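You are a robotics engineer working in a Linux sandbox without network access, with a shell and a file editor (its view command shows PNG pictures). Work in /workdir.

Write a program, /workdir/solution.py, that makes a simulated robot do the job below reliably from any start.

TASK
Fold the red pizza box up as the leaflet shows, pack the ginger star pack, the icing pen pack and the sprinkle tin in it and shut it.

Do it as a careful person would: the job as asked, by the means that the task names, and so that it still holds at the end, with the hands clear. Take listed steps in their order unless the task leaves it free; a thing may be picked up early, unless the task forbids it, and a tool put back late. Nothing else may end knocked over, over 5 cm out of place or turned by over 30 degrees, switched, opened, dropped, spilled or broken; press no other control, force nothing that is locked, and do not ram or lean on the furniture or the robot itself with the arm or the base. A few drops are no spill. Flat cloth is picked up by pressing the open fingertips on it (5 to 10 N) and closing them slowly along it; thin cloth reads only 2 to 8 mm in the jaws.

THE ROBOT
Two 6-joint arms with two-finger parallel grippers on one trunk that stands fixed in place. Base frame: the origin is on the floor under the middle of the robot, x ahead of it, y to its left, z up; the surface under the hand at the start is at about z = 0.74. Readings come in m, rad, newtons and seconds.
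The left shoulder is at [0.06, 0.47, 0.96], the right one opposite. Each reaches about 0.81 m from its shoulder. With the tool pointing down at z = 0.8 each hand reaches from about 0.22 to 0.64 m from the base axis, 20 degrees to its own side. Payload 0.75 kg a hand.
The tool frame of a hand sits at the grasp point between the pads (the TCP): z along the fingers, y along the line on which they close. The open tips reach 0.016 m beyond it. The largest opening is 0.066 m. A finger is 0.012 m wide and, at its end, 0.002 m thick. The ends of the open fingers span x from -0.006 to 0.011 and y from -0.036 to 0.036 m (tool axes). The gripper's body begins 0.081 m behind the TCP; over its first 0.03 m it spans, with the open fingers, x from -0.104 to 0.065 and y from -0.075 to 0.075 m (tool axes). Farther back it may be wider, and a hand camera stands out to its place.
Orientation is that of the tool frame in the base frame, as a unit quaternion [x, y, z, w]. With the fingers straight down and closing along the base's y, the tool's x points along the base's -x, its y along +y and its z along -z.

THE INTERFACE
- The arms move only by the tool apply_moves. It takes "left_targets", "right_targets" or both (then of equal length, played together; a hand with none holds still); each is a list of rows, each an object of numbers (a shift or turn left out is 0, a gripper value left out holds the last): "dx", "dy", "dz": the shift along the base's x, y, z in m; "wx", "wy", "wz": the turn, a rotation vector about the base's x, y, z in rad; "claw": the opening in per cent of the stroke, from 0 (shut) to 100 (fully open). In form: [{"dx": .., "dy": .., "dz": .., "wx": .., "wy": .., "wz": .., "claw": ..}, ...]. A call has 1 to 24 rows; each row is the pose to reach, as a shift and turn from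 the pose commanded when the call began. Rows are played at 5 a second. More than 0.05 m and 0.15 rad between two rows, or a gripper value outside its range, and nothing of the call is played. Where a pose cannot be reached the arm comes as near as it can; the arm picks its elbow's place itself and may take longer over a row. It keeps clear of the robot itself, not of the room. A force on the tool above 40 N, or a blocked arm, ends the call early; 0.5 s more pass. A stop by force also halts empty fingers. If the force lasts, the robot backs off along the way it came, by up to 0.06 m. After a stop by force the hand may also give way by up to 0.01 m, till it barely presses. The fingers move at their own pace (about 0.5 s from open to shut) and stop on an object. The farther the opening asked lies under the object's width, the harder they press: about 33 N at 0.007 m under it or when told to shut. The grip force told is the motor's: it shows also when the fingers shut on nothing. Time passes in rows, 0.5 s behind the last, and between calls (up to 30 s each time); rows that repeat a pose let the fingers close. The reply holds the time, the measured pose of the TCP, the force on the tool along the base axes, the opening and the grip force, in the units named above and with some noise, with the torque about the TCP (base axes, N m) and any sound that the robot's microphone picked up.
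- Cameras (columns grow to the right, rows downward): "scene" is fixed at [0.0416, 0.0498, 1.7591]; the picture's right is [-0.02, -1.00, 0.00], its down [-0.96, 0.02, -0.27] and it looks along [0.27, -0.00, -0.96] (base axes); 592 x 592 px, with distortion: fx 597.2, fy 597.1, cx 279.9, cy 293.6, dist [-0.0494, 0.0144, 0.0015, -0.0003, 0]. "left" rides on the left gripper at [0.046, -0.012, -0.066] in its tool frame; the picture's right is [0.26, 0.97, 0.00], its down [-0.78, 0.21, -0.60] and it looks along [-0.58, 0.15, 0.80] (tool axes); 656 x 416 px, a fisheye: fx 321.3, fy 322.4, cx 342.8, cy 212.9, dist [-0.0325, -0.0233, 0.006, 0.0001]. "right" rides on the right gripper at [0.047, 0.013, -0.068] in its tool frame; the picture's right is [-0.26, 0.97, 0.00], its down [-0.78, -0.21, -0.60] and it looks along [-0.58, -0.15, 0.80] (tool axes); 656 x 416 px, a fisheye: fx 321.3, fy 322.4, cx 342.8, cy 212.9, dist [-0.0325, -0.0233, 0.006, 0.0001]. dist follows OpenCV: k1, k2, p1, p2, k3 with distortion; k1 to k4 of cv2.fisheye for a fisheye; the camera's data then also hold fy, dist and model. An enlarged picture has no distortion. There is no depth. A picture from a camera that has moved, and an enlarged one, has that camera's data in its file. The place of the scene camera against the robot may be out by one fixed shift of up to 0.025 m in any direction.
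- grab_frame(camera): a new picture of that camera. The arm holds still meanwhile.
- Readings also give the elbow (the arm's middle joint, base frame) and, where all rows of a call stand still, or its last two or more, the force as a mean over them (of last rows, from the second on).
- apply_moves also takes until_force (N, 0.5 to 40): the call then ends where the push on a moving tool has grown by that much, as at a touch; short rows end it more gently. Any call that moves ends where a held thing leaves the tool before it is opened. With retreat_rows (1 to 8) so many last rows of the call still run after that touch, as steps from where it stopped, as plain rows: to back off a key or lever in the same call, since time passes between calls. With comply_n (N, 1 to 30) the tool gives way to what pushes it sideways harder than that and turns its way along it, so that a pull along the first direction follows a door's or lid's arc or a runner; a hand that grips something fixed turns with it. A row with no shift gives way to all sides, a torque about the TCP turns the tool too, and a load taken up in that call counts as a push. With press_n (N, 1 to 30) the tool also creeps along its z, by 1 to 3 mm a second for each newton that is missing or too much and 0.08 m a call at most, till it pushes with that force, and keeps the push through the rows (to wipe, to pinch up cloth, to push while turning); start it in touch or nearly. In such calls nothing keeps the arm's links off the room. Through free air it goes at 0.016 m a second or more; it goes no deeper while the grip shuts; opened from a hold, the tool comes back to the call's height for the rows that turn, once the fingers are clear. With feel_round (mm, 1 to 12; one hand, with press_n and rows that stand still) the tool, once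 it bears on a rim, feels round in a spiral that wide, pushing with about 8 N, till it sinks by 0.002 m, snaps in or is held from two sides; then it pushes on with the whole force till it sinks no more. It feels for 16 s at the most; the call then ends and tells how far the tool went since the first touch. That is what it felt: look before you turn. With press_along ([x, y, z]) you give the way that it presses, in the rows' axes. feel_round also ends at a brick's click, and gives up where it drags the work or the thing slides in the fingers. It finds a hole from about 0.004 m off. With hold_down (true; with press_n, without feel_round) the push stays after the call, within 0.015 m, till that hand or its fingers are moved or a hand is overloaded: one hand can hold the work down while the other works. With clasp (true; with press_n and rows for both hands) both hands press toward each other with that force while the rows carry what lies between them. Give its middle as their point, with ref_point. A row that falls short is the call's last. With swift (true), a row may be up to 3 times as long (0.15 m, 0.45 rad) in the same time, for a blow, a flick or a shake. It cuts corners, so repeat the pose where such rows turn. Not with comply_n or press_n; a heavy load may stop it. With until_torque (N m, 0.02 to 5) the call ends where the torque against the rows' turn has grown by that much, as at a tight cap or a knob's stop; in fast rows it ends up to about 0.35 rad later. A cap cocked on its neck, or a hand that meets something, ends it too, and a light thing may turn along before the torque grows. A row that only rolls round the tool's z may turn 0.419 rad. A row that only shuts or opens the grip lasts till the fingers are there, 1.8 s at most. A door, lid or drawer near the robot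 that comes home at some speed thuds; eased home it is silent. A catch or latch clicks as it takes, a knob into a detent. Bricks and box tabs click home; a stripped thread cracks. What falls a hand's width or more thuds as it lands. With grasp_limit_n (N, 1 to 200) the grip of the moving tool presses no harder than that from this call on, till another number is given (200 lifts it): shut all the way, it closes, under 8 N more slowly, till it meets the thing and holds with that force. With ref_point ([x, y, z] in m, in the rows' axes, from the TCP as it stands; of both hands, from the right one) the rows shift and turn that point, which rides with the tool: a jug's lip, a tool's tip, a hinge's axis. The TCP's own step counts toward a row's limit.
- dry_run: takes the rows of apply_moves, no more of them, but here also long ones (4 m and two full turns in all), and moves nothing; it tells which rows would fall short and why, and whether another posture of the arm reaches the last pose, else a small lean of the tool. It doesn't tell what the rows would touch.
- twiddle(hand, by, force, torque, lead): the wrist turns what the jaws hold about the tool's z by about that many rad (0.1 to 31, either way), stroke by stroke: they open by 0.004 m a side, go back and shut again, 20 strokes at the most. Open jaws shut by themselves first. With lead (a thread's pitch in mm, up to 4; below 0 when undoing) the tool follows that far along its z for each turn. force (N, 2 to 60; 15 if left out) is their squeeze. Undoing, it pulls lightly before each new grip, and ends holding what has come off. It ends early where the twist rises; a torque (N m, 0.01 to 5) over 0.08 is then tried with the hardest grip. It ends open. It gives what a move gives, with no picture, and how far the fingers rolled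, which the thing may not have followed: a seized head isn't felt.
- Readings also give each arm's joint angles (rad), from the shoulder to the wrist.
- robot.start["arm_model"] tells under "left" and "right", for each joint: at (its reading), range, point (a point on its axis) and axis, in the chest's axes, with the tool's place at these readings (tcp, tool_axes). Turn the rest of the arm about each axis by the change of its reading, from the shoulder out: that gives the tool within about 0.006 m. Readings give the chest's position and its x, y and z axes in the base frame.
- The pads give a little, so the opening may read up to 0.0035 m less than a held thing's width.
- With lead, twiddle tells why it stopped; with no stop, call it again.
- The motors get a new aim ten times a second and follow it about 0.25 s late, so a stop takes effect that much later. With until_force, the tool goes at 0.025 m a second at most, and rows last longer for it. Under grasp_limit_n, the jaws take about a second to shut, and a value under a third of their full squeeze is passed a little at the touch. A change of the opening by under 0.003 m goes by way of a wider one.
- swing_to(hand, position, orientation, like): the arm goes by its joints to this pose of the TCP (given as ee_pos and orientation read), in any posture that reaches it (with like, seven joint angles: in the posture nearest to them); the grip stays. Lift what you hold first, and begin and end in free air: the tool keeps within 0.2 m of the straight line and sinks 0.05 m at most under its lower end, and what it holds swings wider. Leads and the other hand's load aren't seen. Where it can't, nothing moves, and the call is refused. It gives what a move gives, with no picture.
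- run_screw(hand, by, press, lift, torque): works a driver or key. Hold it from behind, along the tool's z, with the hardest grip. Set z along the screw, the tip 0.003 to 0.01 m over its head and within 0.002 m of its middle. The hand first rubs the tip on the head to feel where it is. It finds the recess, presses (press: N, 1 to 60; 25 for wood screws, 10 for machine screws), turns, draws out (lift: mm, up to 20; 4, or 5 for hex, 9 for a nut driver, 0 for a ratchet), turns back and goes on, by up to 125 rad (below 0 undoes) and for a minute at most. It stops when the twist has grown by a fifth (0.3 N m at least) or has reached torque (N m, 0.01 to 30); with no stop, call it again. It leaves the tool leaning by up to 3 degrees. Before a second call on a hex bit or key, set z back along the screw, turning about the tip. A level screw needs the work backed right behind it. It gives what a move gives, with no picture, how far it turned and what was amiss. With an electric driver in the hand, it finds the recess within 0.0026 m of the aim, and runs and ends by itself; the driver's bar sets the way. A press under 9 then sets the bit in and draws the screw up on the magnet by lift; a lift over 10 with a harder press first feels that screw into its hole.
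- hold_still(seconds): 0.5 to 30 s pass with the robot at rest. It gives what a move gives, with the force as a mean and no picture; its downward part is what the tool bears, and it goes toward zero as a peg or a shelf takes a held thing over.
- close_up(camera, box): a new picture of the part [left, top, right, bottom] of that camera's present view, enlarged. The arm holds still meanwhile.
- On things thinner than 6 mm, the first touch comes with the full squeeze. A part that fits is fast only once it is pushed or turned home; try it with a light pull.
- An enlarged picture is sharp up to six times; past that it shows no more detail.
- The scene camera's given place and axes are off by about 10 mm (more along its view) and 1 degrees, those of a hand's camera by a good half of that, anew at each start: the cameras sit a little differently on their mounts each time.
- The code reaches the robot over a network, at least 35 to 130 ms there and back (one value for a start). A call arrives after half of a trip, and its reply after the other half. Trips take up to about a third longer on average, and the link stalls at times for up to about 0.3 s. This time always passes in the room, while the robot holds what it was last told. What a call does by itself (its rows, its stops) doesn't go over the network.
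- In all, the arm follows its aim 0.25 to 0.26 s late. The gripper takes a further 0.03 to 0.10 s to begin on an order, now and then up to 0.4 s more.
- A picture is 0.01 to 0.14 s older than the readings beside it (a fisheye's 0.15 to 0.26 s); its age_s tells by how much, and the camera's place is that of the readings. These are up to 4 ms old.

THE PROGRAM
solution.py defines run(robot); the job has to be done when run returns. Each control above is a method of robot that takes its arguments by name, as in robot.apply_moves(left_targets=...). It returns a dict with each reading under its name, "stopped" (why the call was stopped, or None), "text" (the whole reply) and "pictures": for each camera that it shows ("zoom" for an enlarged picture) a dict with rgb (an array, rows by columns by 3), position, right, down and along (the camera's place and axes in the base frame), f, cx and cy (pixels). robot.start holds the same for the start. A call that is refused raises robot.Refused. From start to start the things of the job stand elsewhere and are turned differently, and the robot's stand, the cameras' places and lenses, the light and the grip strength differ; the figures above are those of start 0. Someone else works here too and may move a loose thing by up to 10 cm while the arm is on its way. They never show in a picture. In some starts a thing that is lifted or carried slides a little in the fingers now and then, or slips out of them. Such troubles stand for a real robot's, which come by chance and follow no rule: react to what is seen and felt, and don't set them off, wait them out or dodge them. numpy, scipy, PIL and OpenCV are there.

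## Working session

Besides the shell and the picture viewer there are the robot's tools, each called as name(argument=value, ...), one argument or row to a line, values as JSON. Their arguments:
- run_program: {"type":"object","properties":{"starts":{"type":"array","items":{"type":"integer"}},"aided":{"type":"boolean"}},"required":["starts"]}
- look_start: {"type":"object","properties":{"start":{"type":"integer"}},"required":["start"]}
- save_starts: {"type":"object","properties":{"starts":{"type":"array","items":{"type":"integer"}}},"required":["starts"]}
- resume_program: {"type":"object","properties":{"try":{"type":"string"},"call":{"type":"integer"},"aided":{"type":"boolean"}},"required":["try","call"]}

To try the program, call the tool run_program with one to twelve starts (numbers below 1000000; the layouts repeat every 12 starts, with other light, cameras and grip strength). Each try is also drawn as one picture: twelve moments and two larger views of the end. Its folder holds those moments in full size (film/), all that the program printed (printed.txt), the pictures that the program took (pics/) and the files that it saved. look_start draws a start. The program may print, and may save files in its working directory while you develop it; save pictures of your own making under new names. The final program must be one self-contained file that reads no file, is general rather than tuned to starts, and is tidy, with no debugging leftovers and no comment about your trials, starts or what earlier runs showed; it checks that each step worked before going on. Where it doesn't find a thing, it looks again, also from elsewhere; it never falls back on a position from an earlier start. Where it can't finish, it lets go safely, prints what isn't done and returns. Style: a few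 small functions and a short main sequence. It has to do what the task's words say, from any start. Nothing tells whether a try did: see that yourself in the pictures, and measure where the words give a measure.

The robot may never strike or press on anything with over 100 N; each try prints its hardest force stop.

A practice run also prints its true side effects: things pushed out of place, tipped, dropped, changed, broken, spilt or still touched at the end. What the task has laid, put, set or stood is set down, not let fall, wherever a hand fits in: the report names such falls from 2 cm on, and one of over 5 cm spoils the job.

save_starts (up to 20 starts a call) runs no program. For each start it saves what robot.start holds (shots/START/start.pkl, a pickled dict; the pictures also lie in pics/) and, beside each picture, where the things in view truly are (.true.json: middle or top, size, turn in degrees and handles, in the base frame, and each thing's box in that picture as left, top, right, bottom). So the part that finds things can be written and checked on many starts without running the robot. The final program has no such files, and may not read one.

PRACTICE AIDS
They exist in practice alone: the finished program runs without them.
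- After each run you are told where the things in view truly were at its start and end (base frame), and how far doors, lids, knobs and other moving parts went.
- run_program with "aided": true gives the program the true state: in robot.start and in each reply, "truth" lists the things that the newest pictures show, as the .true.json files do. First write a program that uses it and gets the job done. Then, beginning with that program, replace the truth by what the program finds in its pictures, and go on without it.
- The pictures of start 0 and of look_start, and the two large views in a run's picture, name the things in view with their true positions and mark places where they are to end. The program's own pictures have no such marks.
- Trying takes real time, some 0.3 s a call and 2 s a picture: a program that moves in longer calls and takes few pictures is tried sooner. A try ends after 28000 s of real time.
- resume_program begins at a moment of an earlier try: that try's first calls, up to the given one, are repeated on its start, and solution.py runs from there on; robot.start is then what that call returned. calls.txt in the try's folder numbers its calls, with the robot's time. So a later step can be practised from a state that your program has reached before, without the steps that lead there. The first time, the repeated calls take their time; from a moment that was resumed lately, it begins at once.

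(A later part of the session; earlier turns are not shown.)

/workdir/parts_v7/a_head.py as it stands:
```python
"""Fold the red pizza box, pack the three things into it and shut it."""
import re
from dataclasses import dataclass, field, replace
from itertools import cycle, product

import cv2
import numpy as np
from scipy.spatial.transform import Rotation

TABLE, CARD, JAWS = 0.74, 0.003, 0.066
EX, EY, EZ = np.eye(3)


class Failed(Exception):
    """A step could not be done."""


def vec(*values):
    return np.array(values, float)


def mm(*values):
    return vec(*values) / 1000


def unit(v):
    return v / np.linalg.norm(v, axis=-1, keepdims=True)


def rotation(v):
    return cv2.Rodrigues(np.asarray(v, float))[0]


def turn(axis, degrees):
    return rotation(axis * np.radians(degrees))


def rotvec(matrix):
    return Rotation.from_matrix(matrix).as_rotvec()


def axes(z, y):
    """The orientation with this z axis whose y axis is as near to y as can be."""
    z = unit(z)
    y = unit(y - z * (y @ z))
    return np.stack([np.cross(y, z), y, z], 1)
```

```bash
cd /workdir && cat parts/a_head.py parts/b_arm.py parts/c_box.py
```

```text
"""Fold the red pizza box, pack the three things into it and shut it."""
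import re
from contextlib import suppress
from dataclasses import dataclass, field, replace
from itertools import cycle, islice, product

import cv2
import numpy as np
from scipy.spatial.transform import Rotation

TABLE, CARD, JAWS = 0.74, 0.003, 0.066
EX, EY, EZ = np.eye(3)
NOWHERE = np.zeros((0, 3))


class Failed(Exception):
    """A step could not be done."""


def vec(*values):
    return np.array(values, float)


def mm(*values):
    return vec(*values) / 1000


def unit(v):
    return v / np.linalg.norm(v, axis=-1, keepdims=True)


def rotation(v):
    return cv2.Rodrigues(np.asarray(v, float))[0]


def turn(axis, degrees):
    return rotation(axis * np.radians(degrees))


def rotvec(matrix):
    return Rotation.from_matrix(matrix).as_rotvec()


def axes(z, y):
    """The orientation with this z axis whose y axis is as near to y as can be."""
    z = unit(z)
    y = unit(y - z * (y @ z))
    return np.stack([np.cross(y, z), y, z], 1)


# ---------------------------------------------------------------- the arms

UPPER_ARM, FOREARM, HAND = vec(0.05955, 0, 0.3), 0.3, 0.2
JOINT_LOW, JOINT_HIGH = vec(-2.0, -1.2, 0.5, -2.4, 0.2, -3.0), vec(2.0, 1.17, 2.8, 2.4, 2.1, 3.0)
JOINT_SLACK = vec(5.3, 11, 8.5, 3, 3, 4.7) / 1000
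JOINT_STIFFNESS = vec(100, 240, 240, 30, 70, 15)
TIP, GAZE = mm(3.7, 0, 17), vec(-0.4, 0, 0.92)
BODY = np.array([[(-25, -78, -111), (25, 78, -81)], [(-110, -27, -130), (25, 27, -81)], [(25, -35, -111), (68, 35, -60)],
                 [(-35, -35, -240), (35, 35, -111)], [(-25, -27, -81), (25, 27, -50)], [(-13, -15, -50), (16, 15, -18)]]) / 1000
CORNERS = np.mgrid[:2, :2, :2].reshape(3, -1).T
LATTICE = np.mgrid[:4, :4, :4].reshape(3, -1).T / 3


def forward(q):
    """TCP, tool axes and joint axes (points, directions), from the shoulder."""
    base = rotation(EZ * q[0])
    elbow = base @ rotation(EY * q[1]) @ UPPER_ARM
    fore = base @ rotation(EY * (q[1] + q[2]))
    wrist = elbow + FOREARM * fore[:, 2]
    rolled = fore @ rotation(EZ * q[3])
    tool = rolled @ rotation(EY * q[4]) @ rotation(EZ * q[5])
    points = np.array([EZ * 0, EZ * 0, elbow, wrist, wrist, wrist])
    directions = np.array([EZ, base[:, 1], base[:, 1], fore[:, 2], rolled[:, 1], tool[:, 2]])
    return wrist + HAND * tool[:, 2], tool, points, directions


def inverse(tcp, tool):
    """Joint angles for a TCP pose given from the shoulder, or None."""
    wrist, upper = tcp - HAND * tool[:, 2], np.linalg.norm(UPPER_ARM)
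    cosine = (wrist @ wrist - upper ** 2 - FOREARM ** 2) / (2 * upper * FOREARM)
    if abs(cosine) >= 1:
        return None
    bend, crook = np.arccos(cosine), np.arctan2(UPPER_ARM[0], UPPER_ARM[2])
    swing = np.arctan2(wrist[1], wrist[0])
    lift = np.arctan2(np.hypot(*wrist[:2]), wrist[2]) - np.arctan2(FOREARM * np.sin(bend), upper + FOREARM * cosine)
    rest = (rotation(EZ * swing) @ rotation(EY * (lift + bend))).T @ tool
    return vec(swing, lift - crook, bend + crook, np.arctan2(rest[1, 2], rest[0, 2]),
               np.arccos(np.clip(rest[2, 2], -1, 1)), np.arctan2(rest[2, 1], -rest[2, 0]))


@dataclass
class Aim:
    """A pose of the hand: `point` is the fingertip on the tool's +y or -y side (finger = 1, -1)
    or the middle between the tips (0), and `push` is the force to exert there."""
    point: np.ndarray
    tool: np.ndarray
    gap: float = JAWS
    finger: int = 0
    push: np.ndarray = field(default_factory=lambda: np.zeros(3))
    squeeze: float = 0.0
    rows: int = 1

    def tip(self, finger=0):
        return self.point + self.tool[:, 1] * (finger - self.finger) * self.gap / 2

    def blocks(self):
        """The hand without its fingertips, as blocks along the tool's axes from the middle between the tips."""
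        blocks = BODY - TIP
        blocks[-2:, :, 1] += vec(-0.5, 0.5) * self.gap
        return blocks

    def hull(self, spread=CORNERS):
        low, high = self.blocks()[:, :, None].transpose(1, 0, 2, 3)
        return self.tip() + (low + (high - low) * spread).reshape(-1, 3) @ self.tool.T

    def distance(self, points):
        low, high = self.blocks()[:, :, None].transpose(1, 0, 2, 3)
        local = (points - self.tip()) @ self.tool
        return np.maximum(low - local, local - high).max(-1).min(initial=1)

    def shifted(self, by, **changes):
        return replace(self, point=self.point + by, **changes)


def between(start, end):
    """The aims, one a row, that lead from one aim to another. The jaws go in steps of over 3 mm."""
    point, twist = start.tip(end.finger), rotvec(end.tool @ start.tool.T)
    need = max(np.linalg.norm(end.point - point) / 0.025, np.linalg.norm(twist) / 0.09)
    rows = max(end.rows, int(np.ceil(need + np.linalg.norm(end.push - start.push) / 12)))
    steps = max(int(abs(end.gap - end.squeeze - start.gap + start.squeeze) / 0.0033), 1)
    times = np.arange(1, rows + 1) / rows
    return [Aim(point + (end.point - point) * t, rotation(twist * t) @ start.tool,
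                start.gap + (end.gap - start.gap) * jaws, end.finger, start.push + (end.push - start.push) * t,
                start.squeeze + (end.squeeze - start.squeeze) * jaws)
            for t, jaws in zip(times, np.round(times * steps) / steps)]


class Arm:
    """One arm with its camera. `error` holds the joints' offsets and the shifts and turns of
    the shoulder and of the camera's mount."""

    def __init__(self, robot, name):
        self.robot, self.name, self.side = robot, name, 1 if name == "left" else -1
        self.shoulder = vec(0.06, 0.47 * self.side, 0.96)
        self.error, self.mask, self.table = np.zeros(18), None, None
        self.other, self.watching, self.clicks = None, False, 0
        self.reading, picture = robot.start, robot.start["pictures"][name]
        tcp, tool = self.read_pose()
        self.mount = tool.T @ (picture["position"] - tcp), tool.T @ picture_axes(picture)
        self.restart()

    def read_pose(self):
        return vec(*self.reading[self.name + "_ee_pos"]), \
            Rotation.from_quat(self.reading[self.name + "_orientation"]).as_matrix()

    def read_joints(self):
        tcp, tool = self.read_pose()
        q = inverse(tcp - self.shoulder, tool)
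        if q is None:
            q = vec(*self.reading[self.name + "_joint angles"])[[0, 1, 3, 4, 5, 6]]
            q[[0, 3, 5]] *= -self.side
        return q

    def gap(self):
        return self.reading[self.name + "_grip_width"]

    def grip(self):
        return self.reading[self.name + "_gripper_force"]

    def true_pose(self, q, error=None):
        error = self.error if error is None else error
        tcp, tool = forward(q + error[:6])[:2]
        lean = rotation(error[9:12])
        return self.shoulder + error[6:9] + lean @ tcp, lean @ tool

    def camera(self, q, error=None):
        error = self.error if error is None else error
        tcp, tool = self.true_pose(q, error)
        return tcp + tool @ (self.mount[0] + error[12:15]), tool @ rotation(error[15:]) @ self.mount[1]

    def now(self):
        tcp, tool = self.true_pose(self.read_joints())
        return Aim(tcp + tool @ TIP, tool, min(self.gap(), JAWS))

    def joints(self, aim):
        """The joint readings at which the hand truly is at this aim, or None."""
        back = rotation(-self.error[9:12])
        q = inverse(back @ (aim.tip() - aim.tool @ TIP - self.shoulder - self.error[6:9]), back @ aim.tool)
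        return None if q is None else q - self.error[:6]

    def comfort(self, *aims, avoid=NOWHERE, floor=-9):
        """How well the aims keep off the joints' ends, the table, the robot's plate and the points
        to avoid (1 is ample). The reckoning ends once it is below `floor`."""
        worst, last = 1.2, None
        for aim in aims:
            q = self.joints(aim)
            if q is None or last is not None and np.abs(q - last).max() > 2:
                return -9
            worst, last = min(worst, np.min([q - JOINT_LOW, JOINT_HIGH - q]) / 0.3), q
        for aim in aims:
            if worst < floor:
                break
            hull = aim.hull()
            gaps = [np.min(hull[:, 2]) - TABLE, np.maximum(hull[:, 0] - 0.19, hull[:, 2] - 0.84).min(), aim.distance(avoid)]
            worst = min(worst, min(gaps) / 0.015)
        return worst

    def restart(self):
        """Take the measured pose as the aim, as the robot does after a stop."""
        self.aim, self.q, self.lead = self.now(), self.read_joints(), np.zeros(6)
        self.command = self.command_for(self.aim)

    def command_for(self, aim):
        """The pose to command: ahead of the joints by their friction and their give under weight and push."""
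        tcp, _, points, directions = forward(self.q)
        torque = np.cross(directions, aim.point - self.shoulder - points) @ aim.push
        for place, weight, joints in ((points[2], 7.5, 2), (points[3], 5.8, 3), (tcp, 1.4, 6)):
            torque[:joints] += weight * np.cross(directions, place - points)[:joints, 2]
        tcp, tool = forward(self.q + self.lead + torque / JOINT_STIFFNESS)[:2]
        return tcp + self.shoulder, tool

    def advance(self, aim):
        q = self.joints(aim)
        if q is None:
            raise Failed(f"the {self.name} arm cannot reach {aim.point.round(3)}")
        self.lead = np.clip(self.lead + 6 * (q - self.q), -JOINT_SLACK, JOINT_SLACK)
        self.aim, self.q = aim, q
        self.command = self.command_for(aim)

    def move(self, *aims, press=0, **options):
        """Pass through the aims, pressing down with this force. False if the robot stopped on the way
        for another reason than that something slid from the jaws."""
        if press:
            options.update(press_n=press, press_along=[0, 0, -1])
        path = [step for start, end in zip((self.aim,) + aims, aims) for step in between(start, end)]
        while path:
            rows, (start, start_tool) = [], self.command
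            for aim in path[:24]:
                self.advance(aim)
                (tcp, tool), claw = self.command, np.clip(100 * (aim.gap - aim.squeeze) / JAWS, 0, 100)
                values = [*(tcp - start), *rotvec(tool @ start_tool.T), claw]
                rows.append(dict(zip(("dx", "dy", "dz", "wx", "wy", "wz", "claw"), map(float, values))))
            try:
                self.reading = self.robot.apply_moves(**{self.name + "_targets": rows}, **options)
            except self.robot.Refused:
                self.reading = self.robot.hold_still(seconds=0.5)
                self.restart()
                return False
            self.clicks += str(self.reading.get("heard")).count("click")
            slip = re.search(r"row (\d+).*left the tool", self.reading["stopped"] or "")
            if slip: NOTE(("slip", slip[1], len(rows)))
            if self.reading["stopped"] or any("out of reach" in key for key in self.reading):
                self.restart()
                if not slip:
                    return False
            path = path[int(slip[1]) if slip else 24:]
            if slip and path:
                path = between(self.aim, path[0]) + path[1:]
        return True

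    def settle(self, aim, tolerance=0.001):
        """Go to an aim in free air and trim away what the soft joints leave over. False if something is in the way."""
        trimmed = np.zeros(6)
        for _ in range(5):
            if not self.move(aim):
                return False
            miss, off = np.clip(self.q - self.read_joints(), -0.04, 0.04), np.linalg.norm(self.now().point - aim.tip())
            self.trim(aim, miss)
            trimmed += miss
            if off < tolerance and np.abs(miss).max() < 6 * tolerance:
                break
            self.lead = np.where(np.abs(miss) > 0.001, np.sign(miss) * JOINT_SLACK, self.lead)
        if off > tolerance + 0.003:
            self.trim(aim, -np.clip(trimmed, -0.06, 0.06))
        return off <= tolerance + 0.003

    def trim(self, aim, miss):
        self.q = self.q - miss
        self.command = self.command_for(aim)

    def insist(self, aim, most):
        """Push harder, up to this force, till the hand has got to the aim."""
        way, force = unit(aim.push), np.linalg.norm(aim.push)
        while self.move(replace(aim, push=way * force, rows=3)):
            lag = (aim.tip() - self.now().point) @ way
            NOTE("insist %.0f" % force)
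            if lag < 0.0015 or force >= most:
                return True
            force = min(force + np.clip(1200 * lag, 2, 6), most)
        return False

    def travel(self, aim, height, tolerance=0.001):
        """Go to the aim by the joints, with the whole hand at least at this height on the way."""
        def raised(a):
            lowest = min(a.hull()[:, 2].min(), a.tip(1)[2], a.tip(-1)[2])
            lifted = a.shifted(EZ * max(height - lowest, 0), push=EZ * 0, rows=1)
            drawn = (lifted.shifted((self.shoulder - a.point) * vec(1, 1, 0) * part) for part in np.arange(0, 0.3, 0.015))
            return next((b for b in drawn if self.joints(b) is not None), lifted)

        self.watching = False
        if self.other.watching and self.other.aim.distance(aim.hull(LATTICE)) < 0.1:
            self.other.park()
        start, end = raised(self.aim), raised(aim)
        first, last = self.joints(start), self.joints(end)
        if first is None or last is None:
            raise Failed(f"the {self.name} arm finds no way to {aim.point.round(3)}")
        count, way = int(np.abs(last - first).max() / 0.15) + 1, [start]
        for t in np.arange(1, count) / count:
            tcp, tool = self.true_pose(first + (last - first) * t)
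            way.append(raised(replace(end, point=tcp + tool @ TIP, tool=tool, finger=0)))
        return self.move(*way, end) and self.settle(aim, tolerance)

    def visit(self, aims, height, tolerance):
        """Travel to the first of the aims that is in easy reach."""
        aim = next((aim for aim in aims if self.comfort(aim) > 0.3), None)
        return aim is not None and self.travel(aim, height, tolerance)

    def park(self, height=TABLE + 0.15):
        aim = Aim(vec(0.3, 0.4 * self.side, 0.98), axes(-EZ, EY))
        if np.linalg.norm(self.aim.tip() - aim.point) > 0.02:
            self.travel(aim, height, 0.05)

    def stances(self, target, leans):
        """Orientations of the tool that lean away from the shoulder by these angles, the least first."""
        out = unit((target - self.shoulder) * vec(1, 1, 0))
        for lean in leans:
            for heading in (0, -45, 45) if lean else (0,):
                pointing = turn(turn(EZ, heading) @ np.cross(out, EZ), lean) @ -EZ
                yield from (axes(pointing, turn(EZ, roll) @ out) for roll in range(0, 360, 45))

    def gaze(self, eye, target, jaws):
        """The aim that has the camera at the eye and the target just beyond the fingertips."""
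        tool = axes(target - eye, jaws) @ axes(GAZE, EY).T
        return Aim(eye + tool @ (TIP - self.mount[0]), tool)

    def look(self):
        """A new view. The joints creep at rest, so their angles are taken from the picture's own data."""
        picture = self.robot.grab_frame(camera=self.name)["pictures"][self.name]
        tool = picture_axes(picture) @ self.mount[1].T
        q = inverse(picture["position"] - tool @ self.mount[0] - self.shoulder, tool)
        return View(picture, self, self.read_joints() if q is None else q)


def choose(*groups, avoid=NOWHERE):
    """The first of the options (arm, aims, ...) that is quite comfortable, or else the best.
    A later group of options counts only if all before it are cramped."""
    best, most = None, -0.5
    for group in groups:
        for option in group if most < 0.4 else ():
            comfort = option[0].comfort(*option[1], avoid=avoid, floor=most)
            if comfort > most + 0.05:
                best, most = option, comfort
            if most >= 0.8:
                break
    NOTE(("c", round(most, 1)))
    if best is None:
        raise Failed("the hands cannot get there")
    return best

# ---------------------------------------------------------------- the box
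# Blank coordinates in mm: x across the box, y toward its front wall, the origin in the middle of its floor.

class Panel:
    """A convex piece of card that turns about a crease of its parent."""

    def __init__(self, parent, corners, pivot=(0, 0), axis=(0, 0)):
        self.parent, self.pivot, self.axis = parent, mm(*pivot, 0), vec(*axis, 0)
        self.corners = np.array([mm(x, y, 0) for x, y in corners])
        sides = np.roll(self.corners, -1, 0) - self.corners
        outward = unit(np.cross(sides, EZ))
        outward *= np.sign(outward[0] @ (self.corners[0] - self.corners.mean(0)))
        self.planes = np.vstack([EZ, -EZ, outward])
        self.offsets = np.r_[CARD / 2, CARD / 2, (outward * self.corners).sum(1)]
        rim = [(corner + side * (i + 0.5) / count, out) for corner, side, out in zip(self.corners, sides, outward)
               for count in [int(np.linalg.norm(side) / 0.004)] for i in range(count)]
        self.rim, self.rim_normals = np.array(rim).transpose(1, 0, 2)
        self.outline = (self.corners[:, None] + sides[:, None] * np.arange(4)[:, None] / 4).reshape(-1, 3)

    def covers(self, points):
        return (points @ self.planes.T < self.offsets).all(1)

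    def mark_cuts(self, panels):
        """Tell the cut rims, which are brown, from the creases, which are red like the faces."""
        self.cut = ~np.any([panel.covers(self.rim + self.rim_normals * 0.0004) for panel in panels], 0)
        self.red = (self.rim_normals @ self.planes.T > 0.999).T @ (self.cut - 0.5) <= 0


def cut_blank():
    def across(*half):
        return list(half) + [(-x, y) for x, y in half[::-1]]

    panels = {
        "floor": Panel(None, across((81.5, 86.6), (81.5, -86.5))),
        "front": Panel("floor", across((83, 139.5), (83, 94), (81.5, 86.6)), (0, 86.6), (1, 0)),
        "top": Panel("front", across((78.6, 146.6), (79, 139.5)), (0, 139.5), (1, 0)),
        "inner": Panel("top", across((75.2, 196.3), (78.6, 146.6)), (0, 146.6), (1, 0)),
        "back": Panel("floor", across((81.5, -86.5), (81.5, -139.5)), (0, -86.5), (-1, 0)),
        "lid": Panel("back", across((77.3, -139.5), (77.3, -302.7)), (0, -139.5), (-1, 0)),
        "flap": Panel("lid", across((72, -302.7), (60, -347)), (0, -302.7), (-1, 0))}
    for s in (1, -1):
        def own(*corners):
            return [(s * x, y) for x, y in corners]

        side = ("side", s)
        panels[side] = Panel("floor", own((81.5, 83.2), (134.7, 83.2), (134.7, -83.2), (81.5, -83.2)),
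                             (81.5 * s, 0), (0, -s))
        for e in (1, -1):
            ear = own((84.3, 83.2 * e), (84.3, 142.3 * e), (122.5, 142.3 * e), (132.8, 122 * e), (132.8, 83.2 * e))
            panels["ear", s, e] = Panel(side, ear, (0, 83.2 * e), (e, 0))
        wing = own((77.3, -146.5), (85, -148.5), (94.5, -155), (101.5, -162.5), (112, -178.5), (121.3, -195),
                   (121.3, -277.5), (77.3, -296))
        panels["wing", s] = Panel("lid", wing, (77.3 * s, 0), (0, -s))
        panels["tab", s] = Panel("inner", own((27, 196.3), (30, 199.6), (60.7, 199.6), (63.3, 196.3)))
    for panel in panels.values():
        panel.mark_cuts(panels.values())
    return panels


PANELS = cut_blank()


@dataclass
class Box:
    """Where the floor lies (x, y, yaw) and how far each crease is folded (degrees)."""
    pose: np.ndarray
    angles: dict = field(default_factory=dict)

    def frames(self):
        """For each panel, the turn and shift from blank coordinates to the base frame."""
        out = {"floor": (rotation(EZ * self.pose[2]), vec(*self.pose[:2], TABLE + CARD / 2))}
        for name, panel in list(PANELS.items())[1:]:
            spin, shift = out[panel.parent]
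            fold = turn(panel.axis, self.angles.get(name, 0))
            out[name] = spin @ fold, shift + spin @ (panel.pivot - fold @ panel.pivot)
        return out

    def bent(self, angles):
        return Box(self.pose, {**self.angles, **angles})

    def corners(self):
        return np.vstack([PANELS[name].corners @ spin.T + shift for name, (spin, shift) in self.frames().items()])

    def rims(self):
        """Points on the rims of the panels that stand up from the table."""
        points = np.vstack([PANELS[name].rim[::3] @ spin.T + shift for name, (spin, shift) in self.frames().items()])
        return points[points[:, 2] > TABLE + 0.01]

    def way(self, x, y, z=0):
        return rotation(EZ * self.pose[2]) @ vec(x, y, z)

    def at(self, x, y, z=0):
        """The point x, y mm from the floor's middle and z mm over the table."""
        return vec(*self.pose[:2], TABLE) + self.way(x, y, z) / 1000

    def plan(self, points):
        """The blank coordinates (x, y) of points of the base frame."""
        return 1000 * (points[..., :2] - self.pose[:2]) @ rotation(EZ * self.pose[2])[:2, :2]

    def ground(self, point):
        """The height of the table or the box's floor under the point."""
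        return TABLE + CARD * (np.abs(self.plan(point)).max() < 85)


def cast(frames, eye, points):
    """For the rays from the eye through the points: the first panel met (-1 for none) and whether on a red face."""
    nearest, which, face = np.full(len(points), np.inf), np.full(len(points), -1), np.zeros(len(points), bool)
    for index, (name, panel) in enumerate(PANELS.items()):
        spin, shift = frames[name]
        planes = panel.planes @ spin.T
        rate = (points - eye) @ planes.T + 1e-12
        reach = (panel.offsets - planes @ (eye - shift)) / rate
        entries = np.where(rate < 0, reach, -np.inf)
        entry = entries.max(1)
        hit = (entry < np.where(rate > 0, reach, np.inf).min(1)) & (entry > 0) & (entry < nearest)
        nearest[hit], which[hit], face[hit] = entry[hit], index, panel.red[entries.argmax(1)[hit]]
    return which, face
```

```bash
cd /workdir && cat parts/d_see.py parts/e_calibrate.py parts/e_table.py
```

```text
# ---------------------------------------------------------------- seeing

def picture_axes(picture):
    left, _, right = np.linalg.svd(np.array([picture["right"], picture["down"], picture["along"]], float).T)
    return left @ right


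def sample(image, pixels):
    flat = pixels.reshape(-1, 1, 2).astype(np.float32)
    parts = [cv2.remap(image, flat[i:i + 30000], None, cv2.INTER_LINEAR) for i in range(0, len(flat), 30000)]
    return np.concatenate(parts).reshape(pixels.shape[:-1] + image.shape[2:])


class View:
    """A picture of a hand's fisheye camera and the joint readings at which it was taken."""

    def __init__(self, picture, arm, q):
        self.arm, self.q, self.rgb = arm, q, np.asarray(picture["rgb"])
        self.focal, self.centre = vec(picture["f"], picture["fy"]), vec(picture["cx"], picture["cy"])
        self.lens = np.r_[np.asarray(picture["dist"], float)[3::-1], 1]
        smooth = cv2.GaussianBlur(self.rgb.astype(np.float32), (0, 0), 0.7)
        self.redness = smooth @ vec(1, -2, 1).astype(np.float32) / (smooth.sum(-1) + 20)

    def camera(self):
        return self.arm.camera(self.q)

    def project(self, points, camera=None):
        eye, spin = camera or self.camera()
        local = (points - eye) @ spin
        off = np.hypot(local[..., 0], local[..., 1]) + 1e-9
        angle = np.minimum(np.arctan2(off, local[..., 2]), 1.5)
        return self.centre + self.focal * local[..., :2] * (angle * np.polyval(self.lens, angle ** 2) / off)[..., None]

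    def sees(self, pixels):
        return sample(self.arm.mask, pixels) > 0.99

    def normals(self, points, along, outward, camera=None):
        """Pixels of edge points, their outward normals in the picture, and pixels per metre outward."""
        pixels = self.project(points, camera)
        tangent = self.project(points + along * 1e-4, camera) - pixels + 1e-12
        normals = unit(tangent @ np.array([[0, 1], [-1, 0]]))
        scale = ((self.project(points + outward * 1e-4, camera) - pixels) * normals).sum(1) / 1e-4
        return pixels, normals * np.where(scale < 0, -1, 1)[:, None], np.abs(scale) + 1e-6


def find_steps(image, pixels, normals, reach):
    """Where the image drops most steeply along each normal, and by how much."""
    offsets = np.arange(-reach - 1.5, reach + 1.6, 0.5)
    profile = sample(image, pixels[:, None] + normals[:, None] * offsets[:, None])
    drop = profile[:, :-4] - profile[:, 4:]
    best, each = drop[:, 1:-1].argmax(1) + 1, np.arange(len(pixels))
    before, peak, after = (drop[each, best + k] for k in (-1, 0, 1))
    shift = np.clip((after - before) / (2 * np.maximum(2 * peak - before - after, 1e-6)), -1, 1)
    return pixels + normals * (offsets[best + 2] + shift / 2)[:, None], peak


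class Edges:
    """The rims of the box that a view should show as red against not red, and where it does show them."""

    def __init__(self, view, box, reach):
        self.view, self.pieces = view, []
        frames, eye = box.frames(), view.camera()[0]
        local, owner, points, along, outward = [], [], [], [], []
        for index, (name, panel) in enumerate(PANELS.items()):
            spin, shift = frames[name]
            local.append(panel.rim + EZ * np.sign(spin[:, 2] @ (eye - spin @ panel.rim[0] - shift)) * CARD / 2)
            owner.append(np.full(len(panel.rim), index))
            points.append(local[-1] @ spin.T + shift)
            outward.append(panel.rim_normals @ spin.T)
            along.append(np.cross(outward[-1], spin[:, 2]))
        local, owner, points, along, outward = map(np.concatenate, (local, owner, points, along, outward))
        pixels, normals, scale = view.normals(points, along, outward)
        step = outward * (2 / scale)[:, None]
        which, face = cast(frames, eye, points - step)
        shown = (which == owner) & face & ~cast(frames, eye, points + step)[1] & view.sees(pixels)
        found, drop = find_steps(view.redness, pixels, normals, reach)
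        good = shown & (drop > 0.05) & view.sees(found)
        self.expected = np.bincount(owner[shown], minlength=len(PANELS))
        self.local, self.owner, self.found, self.normals = local[good], owner[good], found[good], normals[good]

    def misses(self, frames, camera):
        """How many pixels each rim point lies from the edge found for it."""
        spins, shifts = (np.array(part)[self.owner] for part in zip(*frames.values()))
        points = np.einsum("nij,nj->ni", spins, self.local) + shifts
        return ((self.view.project(points, camera) - self.found) * self.normals).sum(1)


def fit(misses, x, expected, spread, noise):
    """Least squares that gives little weight to misses far beyond the noise, with a prior on x."""
    for _ in range(5):
        now = misses(x)
        slopes = np.array([misses(x + step) - now for step in np.diag(spread * 1e-3)]) * 1e3
        weighted = slopes / (noise ** 2 + now ** 2)
        x = x - spread * np.linalg.solve(weighted @ slopes.T + np.eye(len(x)), weighted @ now + (x - expected) / spread)
    return x



class Match:
    """How well a state of the box explains the red and the thin cut edges in a view."""

    def __init__(self, view):
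        self.view, self.camera = view, view.camera()
        self.red = cv2.pyrDown(np.clip(view.redness / 0.06 - 2, -1, 1) * view.arm.mask)
        dips = cv2.morphologyEx(view.redness, cv2.MORPH_BLACKHAT, np.ones((7, 7)))
        self.lines = cv2.GaussianBlur(np.clip(dips / 0.12 - 0.3, 0, 1), (0, 0), 1) - 0.15 * (view.redness > 0.2)

    def shape(self, frames, names=PANELS):
        canvas = np.zeros(self.red.shape, np.uint8)
        outlines = [PANELS[name].outline @ frames[name][0].T + frames[name][1] for name in names]
        pixels = np.round(self.view.project(np.vstack(outlines), self.camera) * 8).astype(np.int32)
        for polygon in np.split(pixels, np.cumsum([len(outline) for outline in outlines[:-1]])):
            cv2.fillPoly(canvas, [polygon], 1, shift=4)
        return canvas

    def area(self, frames, heed=1):
        return 4 * np.sum(self.red * self.shape(frames) * heed)

    def cuts(self, frames, names):
        eye, points, owner = self.camera[0], [], []
        for name in names:
            panel, (spin, shift) = PANELS[name], frames[name]
            rim = panel.rim @ spin.T + shift
            facing = (unit(eye - rim) * (panel.rim_normals @ spin.T)).sum(1) > 0.3
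            points.append(rim[panel.cut & facing])
            owner += [list(PANELS).index(name)] * len(points[-1])
        points = np.vstack(points + [eye + EZ])
        pixels = self.view.project(points, self.camera)
        shown = (cast(frames, eye, points)[0] == owner + [-2]) & self.view.sees(pixels)
        return 25 * sample(self.lines, pixels)[shown].sum()


def climb(score, x, steps, halvings):
    """Go uphill along the axes of x in ever shorter steps."""
    best = score(x)
    while halvings >= 0:
        before = best
        for step in np.diag(steps):
            for sign in (1, -1):
                while (value := score(x + sign * step)) > best:
                    x, best = x + sign * step, value
        if best == before:
            steps, halvings = steps / 2, halvings - 1
    return x


def find_place(matches, box, states, moving, reach):
    """Slide the box onto the red, paying no heed to where its moving panels could be."""
    middle, heeds = mm(0, -60, 0), []
    for match in matches:
        swept = sum((match.shape(box.bent(state).frames(), moving) > 0 for state in states if moving), 0 * match.red)
        heeds.append(cv2.dilate(swept, np.ones((9, 9))) == 0)

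    def placed(x):
        return Box(x - vec(*(rotation(EZ * x[2]) @ middle)[:2], 0), box.angles)

    def overlap(x):
        frames = placed(x).frames()
        return sum(match.area(frames, heed) for match, heed in zip(matches, heeds))

    return placed(climb(overlap, vec(*box.at(*middle * 1000)[:2], box.pose[2]), reach * vec(1, 1, 4), np.log2(reach / 0.001)))


def search_box(views, box, loose):
    """Roughly: where the box has slid to and how far the loose creases are folded now."""
    matches, moving, step = [Match(view) for view in views], list(loose), (0, 3, 9, 18)[len(loose)]
    for name, panel in PANELS.items():
        moving += [name] * (panel.parent in moving and name not in moving)
    ranges = [np.arange(-48 if name[0] == "ear" else 0, 100, step) for name in loose]
    states = [dict(zip(loose, angles)) for angles in product(*ranges)]

    def likeness(angles):
        frames = box.bent(dict(zip(loose, angles))).frames()
        return sum(match.area(frames) + match.cuts(frames, moving) for match in matches)

    for reach in (0.016, 0.008):
        box = find_place(matches, box, states[::3], moving, reach)
    for _ in range(2 if len(loose) == 2 else 1):
        best = max((vec(*state.values()) for state in states), key=likeness)
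        box = box.bent(dict(zip(loose, climb(likeness, best, np.full(len(loose), step / 2), 1))))
        if len(loose) == 2:
            box = find_place(matches, box, [], [], 0.008)
    return box


def fit_box(views, box):
    """Fit the place and all folded creases to the edges. Also returns the share of the edges that agree."""
    names, cameras = list(box.angles), [view.camera() for view in views]
    x = first = np.r_[box.pose, list(box.angles.values())]

    def misses(x):
        frames = Box(x[:3], dict(zip(names, x[3:]))).frames()
        return np.concatenate([e.misses(frames, camera) for e, camera in zip(edges, cameras)])

    for reach in (8, 4, 2.5):
        edges = [Edges(view, box, reach) for view in views]
        x = fit(misses, x, first, np.r_[0.004, 0.004, 0.02, np.full(len(names), 2.0)], max(reach / 4, 0.8))
        box = Box(x[:3], dict(zip(names, x[3:])))
    return box, np.sum(np.abs(misses(x)) < 1.5) / (sum(e.expected.sum() for e in edges) + 1)

# ---------------------------------------------------------------- finding the blank and calibrating the arms

ERROR_SPREAD = np.r_[[0.02] * 3, [0.04] * 3, [0.006] * 3, [0.012] * 3, [0.006] * 3, [0.008] * 3]
CELL = 0.004
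GROUND = np.stack(np.broadcast_arrays(np.arange(0.05, 0.9, CELL)[:, None], np.arange(-0.9, 0.7, CELL), TABLE), -1)


def finger_outline(s):
    """Points, tangents and outward directions of the outline of an open finger's end, in tool axes."""
    lines = [((8.5, 34.5, 16), (13.8, 44.8, -9), (1, 1, 0)), ((8.5, 33, 16), (-1.1, 32.9, 15.7), (0, -1, 1)),
             ((-1.1, 32.9, 15.7), (-13.3, 36, -19.3), (-1, 0, 0))]
    rows = [(a + (b - a) * t, unit(b - a), out) for a, b, out in np.array(lines) * vec(1, s, 1) / 1000
            for t in np.linspace(0.15, 0.9, 10)]
    return np.array(rows).transpose(1, 0, 2)


def mounted(arm, error):
    return arm.mount[0] + error[12:15], rotation(error[15:]) @ arm.mount[1]


def find_fingers(arm, views):
    """Mask the fingers, which stay dark in all views, and return the misfit of their outline as a function."""
    view, value = views[0], np.max([v.rgb.max(-1) for v in views], 0).astype(np.float32)
    dark = -np.log(cv2.GaussianBlur(value, (0, 0), 0.7) + 40)
    free = (value > 0.5 * np.percentile(value, 70)).astype(np.uint8)
    arm.mask = cv2.erode(free, np.ones((9, 9)), borderValue=0).astype(np.float32)
    shifts, found, normals = np.mgrid[-60:61:2, -60:61:2].reshape(2, -1).T[:, None], [], []
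    for s in (1, -1):
        pixels, out, _ = view.normals(*finger_outline(s), mounted(arm, np.zeros(18)))
        steps = sample(dark, pixels - 3 * out + shifts) - sample(dark, pixels + 3 * out + shifts)
        found.append(find_steps(dark, pixels + shifts[np.clip(steps, -0.3, 0.3).mean(1).argmax()], out, 8)[0])
        normals.append(out)
    points = np.vstack([finger_outline(s)[0] for s in (1, -1)])
    return lambda error: ((view.project(points, mounted(arm, error)) - np.vstack(found)) * np.vstack(normals)).sum(1)


def locate_blank(views):
    """Match the flat blank's shape to the red on the table."""
    evidence = np.zeros(GROUND.shape[:2], np.float32)
    for view in views:
        pixels = view.project(GROUND)
        evidence += view.sees(pixels) * np.where(sample(view.redness, pixels) > 0.15, 1, -1)
    evidence, best = np.pad(np.sign(evidence), 100), (0, None)
    for yaw in np.radians(np.arange(-180, 180, 3)):
        shape = np.zeros((201, 201), np.uint8)
        for panel in PANELS.values():
            corners = (panel.corners @ rotation(EZ * yaw).T)[:, 1::-1] / CELL + 100
            cv2.fillPoly(shape, [np.round(corners).astype(np.int32)], 1)
        pattern = 2.0 * shape - cv2.dilate(shape, np.ones((13, 13)))
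        score = cv2.matchTemplate(evidence, pattern.astype(np.float32), cv2.TM_CCORR) / np.abs(pattern).sum()
        if score.max() > best[0]:
            best = score.max(), Box(vec(*GROUND[np.unravel_index(score.argmax(), score.shape)][:2], yaw))
    return best[1] if best[0] > 0.5 else None


def fit_arm(arm, views, box, reaches, box_spread):
    """Find the arm's errors and the flat blank's place that explain all views. Returns the median miss in pixels."""
    fingers, first = find_fingers(arm, views), box.pose.copy()

    def misses(x):
        frames = Box(x[18:]).frames()
        return np.concatenate([e.misses(frames, arm.camera(e.view.q, x[:18])) for e in edges] + [fingers(x[:18])] * 3)

    for reach in reaches:
        edges, noise = [Edges(view, box, reach) for view in views], max(reach / 4, 1)
        x = fit(misses, np.r_[arm.error, box.pose], np.r_[np.zeros(18), first],
                np.r_[ERROR_SPREAD, box_spread * vec(1, 1, 3)], noise)
        arm.error, box.pose = x[:18], x[18:]
    return np.median(np.abs(misses(x)))


def glance(arm, target, heading, lean, distance):
    """The aim from which the camera sees the target. The heading of its gaze (degrees) and the tool's lean
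    (outward, sideways) count from the line between shoulder and target."""
    out = unit((target - arm.shoulder) * vec(1, 1, 0))
    tool = axes(lean[0] * out + lean[1] * np.cross(EZ, out) - EZ, turn(EZ, 90 + heading) @ out)
    return Aim(target + tool @ (TIP - arm.mount[0] - distance * GAZE), tool)


def outlook(arm, box, shift=(0, 0, 0), tall=False):
    """The aim from which an arm watches the whole box; from higher up if its lid may be standing."""
    middle, eye = vec(*box.pose[:2], TABLE + 0.05 * tall), mm(0, 230, 330) if arm.side > 0 else mm(-60, -250, 280)
    eye = middle + eye + mm(*shift) + tall * (mm(-60, -30, 80) if arm.side < 0 else mm(0, 0, 20))
    eye[1] = np.clip(eye[1], -0.47, 0.47)
    return arm.gaze(eye, middle + mm(45 + 5 * arm.side, -50 + 10 * arm.side, 0), -arm.side * EX)


def survey(arm):
    """Look over the table from high up until the blank is found."""
    views = []
    for y, lean in ((0.12, 0.4), (0.28, 0.1), (0.42, -0.2)):
        arm.travel(Aim(vec(0.3, y * arm.side, 1.06), axes(vec(-0.2, -lean * arm.side, -1), EY)), 0, 0.01)
        views.append(arm.look())
        find_fingers(arm, views)
        box = len(views) > 1 and locate_blank(views)
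        if box:
            return box, views
    raise Failed("the flat box was not found")


def calibrate(arm, box, views, box_spread):
    """Look at the flat blank in many postures and fit the arm's errors to it. True if they explain the views."""
    fit_arm(arm, views, box, (40, 25, 12, 6), 4 * box_spread)
    for y, heading, (out, aside), distance in CALIBRATION_LOOKS:
        target = box.at(0, y if arm.side < 0 else 30 - 0.7 * y)
        aims = (glance(arm, target, -heading * arm.side, (out + 0.2 * more, aside * arm.side), distance + 0.03 * more)
                for more in range(6))
        if arm.visit(aims, TABLE + 0.08, 0.01):
            views.append(arm.look())
    if arm.visit([outlook(arm, box)], TABLE + 0.08, 0.01):
        views.append(arm.look())
    return fit_arm(arm, views, box, (25, 12, 6, 3, 3), box_spread) < 0.8


CALIBRATION_LOOKS = [(-160, 0, (0, 0), 0.32), (-160, 60, (0.2, 0.4), 0.28), (-120, 100, (0, -0.2), 0.3),
                     (-60, 60, (0.4, 0), 0.28), (60, 50, (0.3, 0), 0.3), (60, 0, (0.6, -0.4), 0.3),
                     (0, -50, (0.5, 0.4), 0.3), (-100, -90, (0.2, 0), 0.28), (-160, -40, (0, -0.4), 0.26),
                     (-100, 20, (0, 0), 0.24)]



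# ---------------------------------------------------------------- the table

FAN = np.stack([np.cos(np.radians(np.arange(0, 360, 2))), np.sin(np.radians(np.arange(0, 360, 2)))])
SHIFTS = np.mgrid[-15:11, -25:11, -10:1].reshape(3, -1).T * vec(0.01, 0.01, np.radians(5))


def room(points, *others):
    """How far the points' convex outline on the table is from the nearest of the others' outlines."""
    reach = (points[:, :2] @ FAN).max(0)
    return min((((other[:, :2] @ FAN).min(0) - reach).max() for other in others), default=1)


class Table:
    """The table as the views of the flat box show it: its near edge and the leaflet that stands on it."""

    def __init__(self, views, box):
        pixels = [view.project(GROUND) for view in views]
        unseen = [~view.sees(p) | (np.linalg.norm(GROUND - view.camera()[0], axis=-1) > 0.6)
                  for view, p in zip(views, pixels)]
        light = np.ma.array([sample(view.rgb.max(-1), p) for view, p in zip(views, pixels)], float, mask=unseen)
        red = np.ma.array([sample(view.redness, p) > 0.15 for view, p in zip(views, pixels)], mask=unseen)
        self.inward, self.edge = self.find_edge(np.log(np.ma.median(light, 0).filled(np.nan) + 10), box)
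        self.fixtures = self.find_leaflet(red.mean(0).filled(0) > 0.25, box)

    @staticmethod
    def find_edge(light, box):
        """The line before the box at which the dark floor gives way to the bright table."""
        slopes, lines = np.stack(np.gradient(light), -1), []
        near = np.isfinite(slopes).all(-1) & (np.abs(GROUND[..., 1]) < 0.3)
        for inward in FAN.T[FAN[0] > 0.5]:
            bins = box.pose[:2] @ inward + np.arange(-0.4, -0.04, CELL)
            steps = np.histogram(GROUND[near, :2] @ inward, bins, weights=slopes[near] @ inward)[0]
            lines += zip(np.convolve(steps, (1, 2, 1), "same"), cycle([inward]), bins + CELL / 2)
        return max(lines, key=lambda line: line[0])[1:]

    def find_leaflet(self, red, box):
        """The outline round the red drawings, with their white border."""
        beside = (GROUND[red, :2] @ FAN - (box.corners()[:, :2] @ FAN).max(0)).max(1) > 0.012
        red[red] = beside & (self.depth(GROUND[red]) > 0.2)
        drawings = cv2.erode(red.astype(np.uint8), np.ones((3, 3)), borderValue=0)
        sheet = cv2.dilate(drawings, cv2.getStructuringElement(cv2.MORPH_ELLIPSE, (15, 15))) > 0
        return [cv2.convexHull(GROUND[sheet, :2].astype(np.float32))[:, 0]] if sheet.any() else []

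    def depth(self, points):
        """How far in from the near edge the points are."""
        return points[..., :2] @ self.inward - self.edge

    def place(self, box, wish, depth, obstacles, turning):
        """The pose nearest to the wish in which the box has room and its middle lies this far in from the edge."""
        shape, best, least = Box(np.zeros(3), box.angles).corners(), wish, np.inf

        def lack(pose, wanted):
            return max(wanted - room(shape @ rotation(EZ * pose[2]).T + pose, *self.fixtures, *obstacles), 0)

        poses = wish + vec(*self.inward, 0) * max(depth - self.depth(wish), 0) + SHIFTS
        costs = np.linalg.norm(SHIFTS * vec(1, 1, 0.15), axis=1)
        allowed = (self.depth(poses) > depth - 0.003) & (poses[:, 0] > 0.33) & (turning | (SHIFTS[:, 2] == 0))
        for cost, pose in sorted(zip(costs[allowed], poses[allowed]), key=lambda pair: pair[0]):
            if cost >= least:
                break
            cost += 20 * lack(pose, 0.02)
            if cost < least and (cost := cost + 20 * lack((pose + box.pose) / 2, 0)) < least:
                best, least = pose, cost
        return best
```

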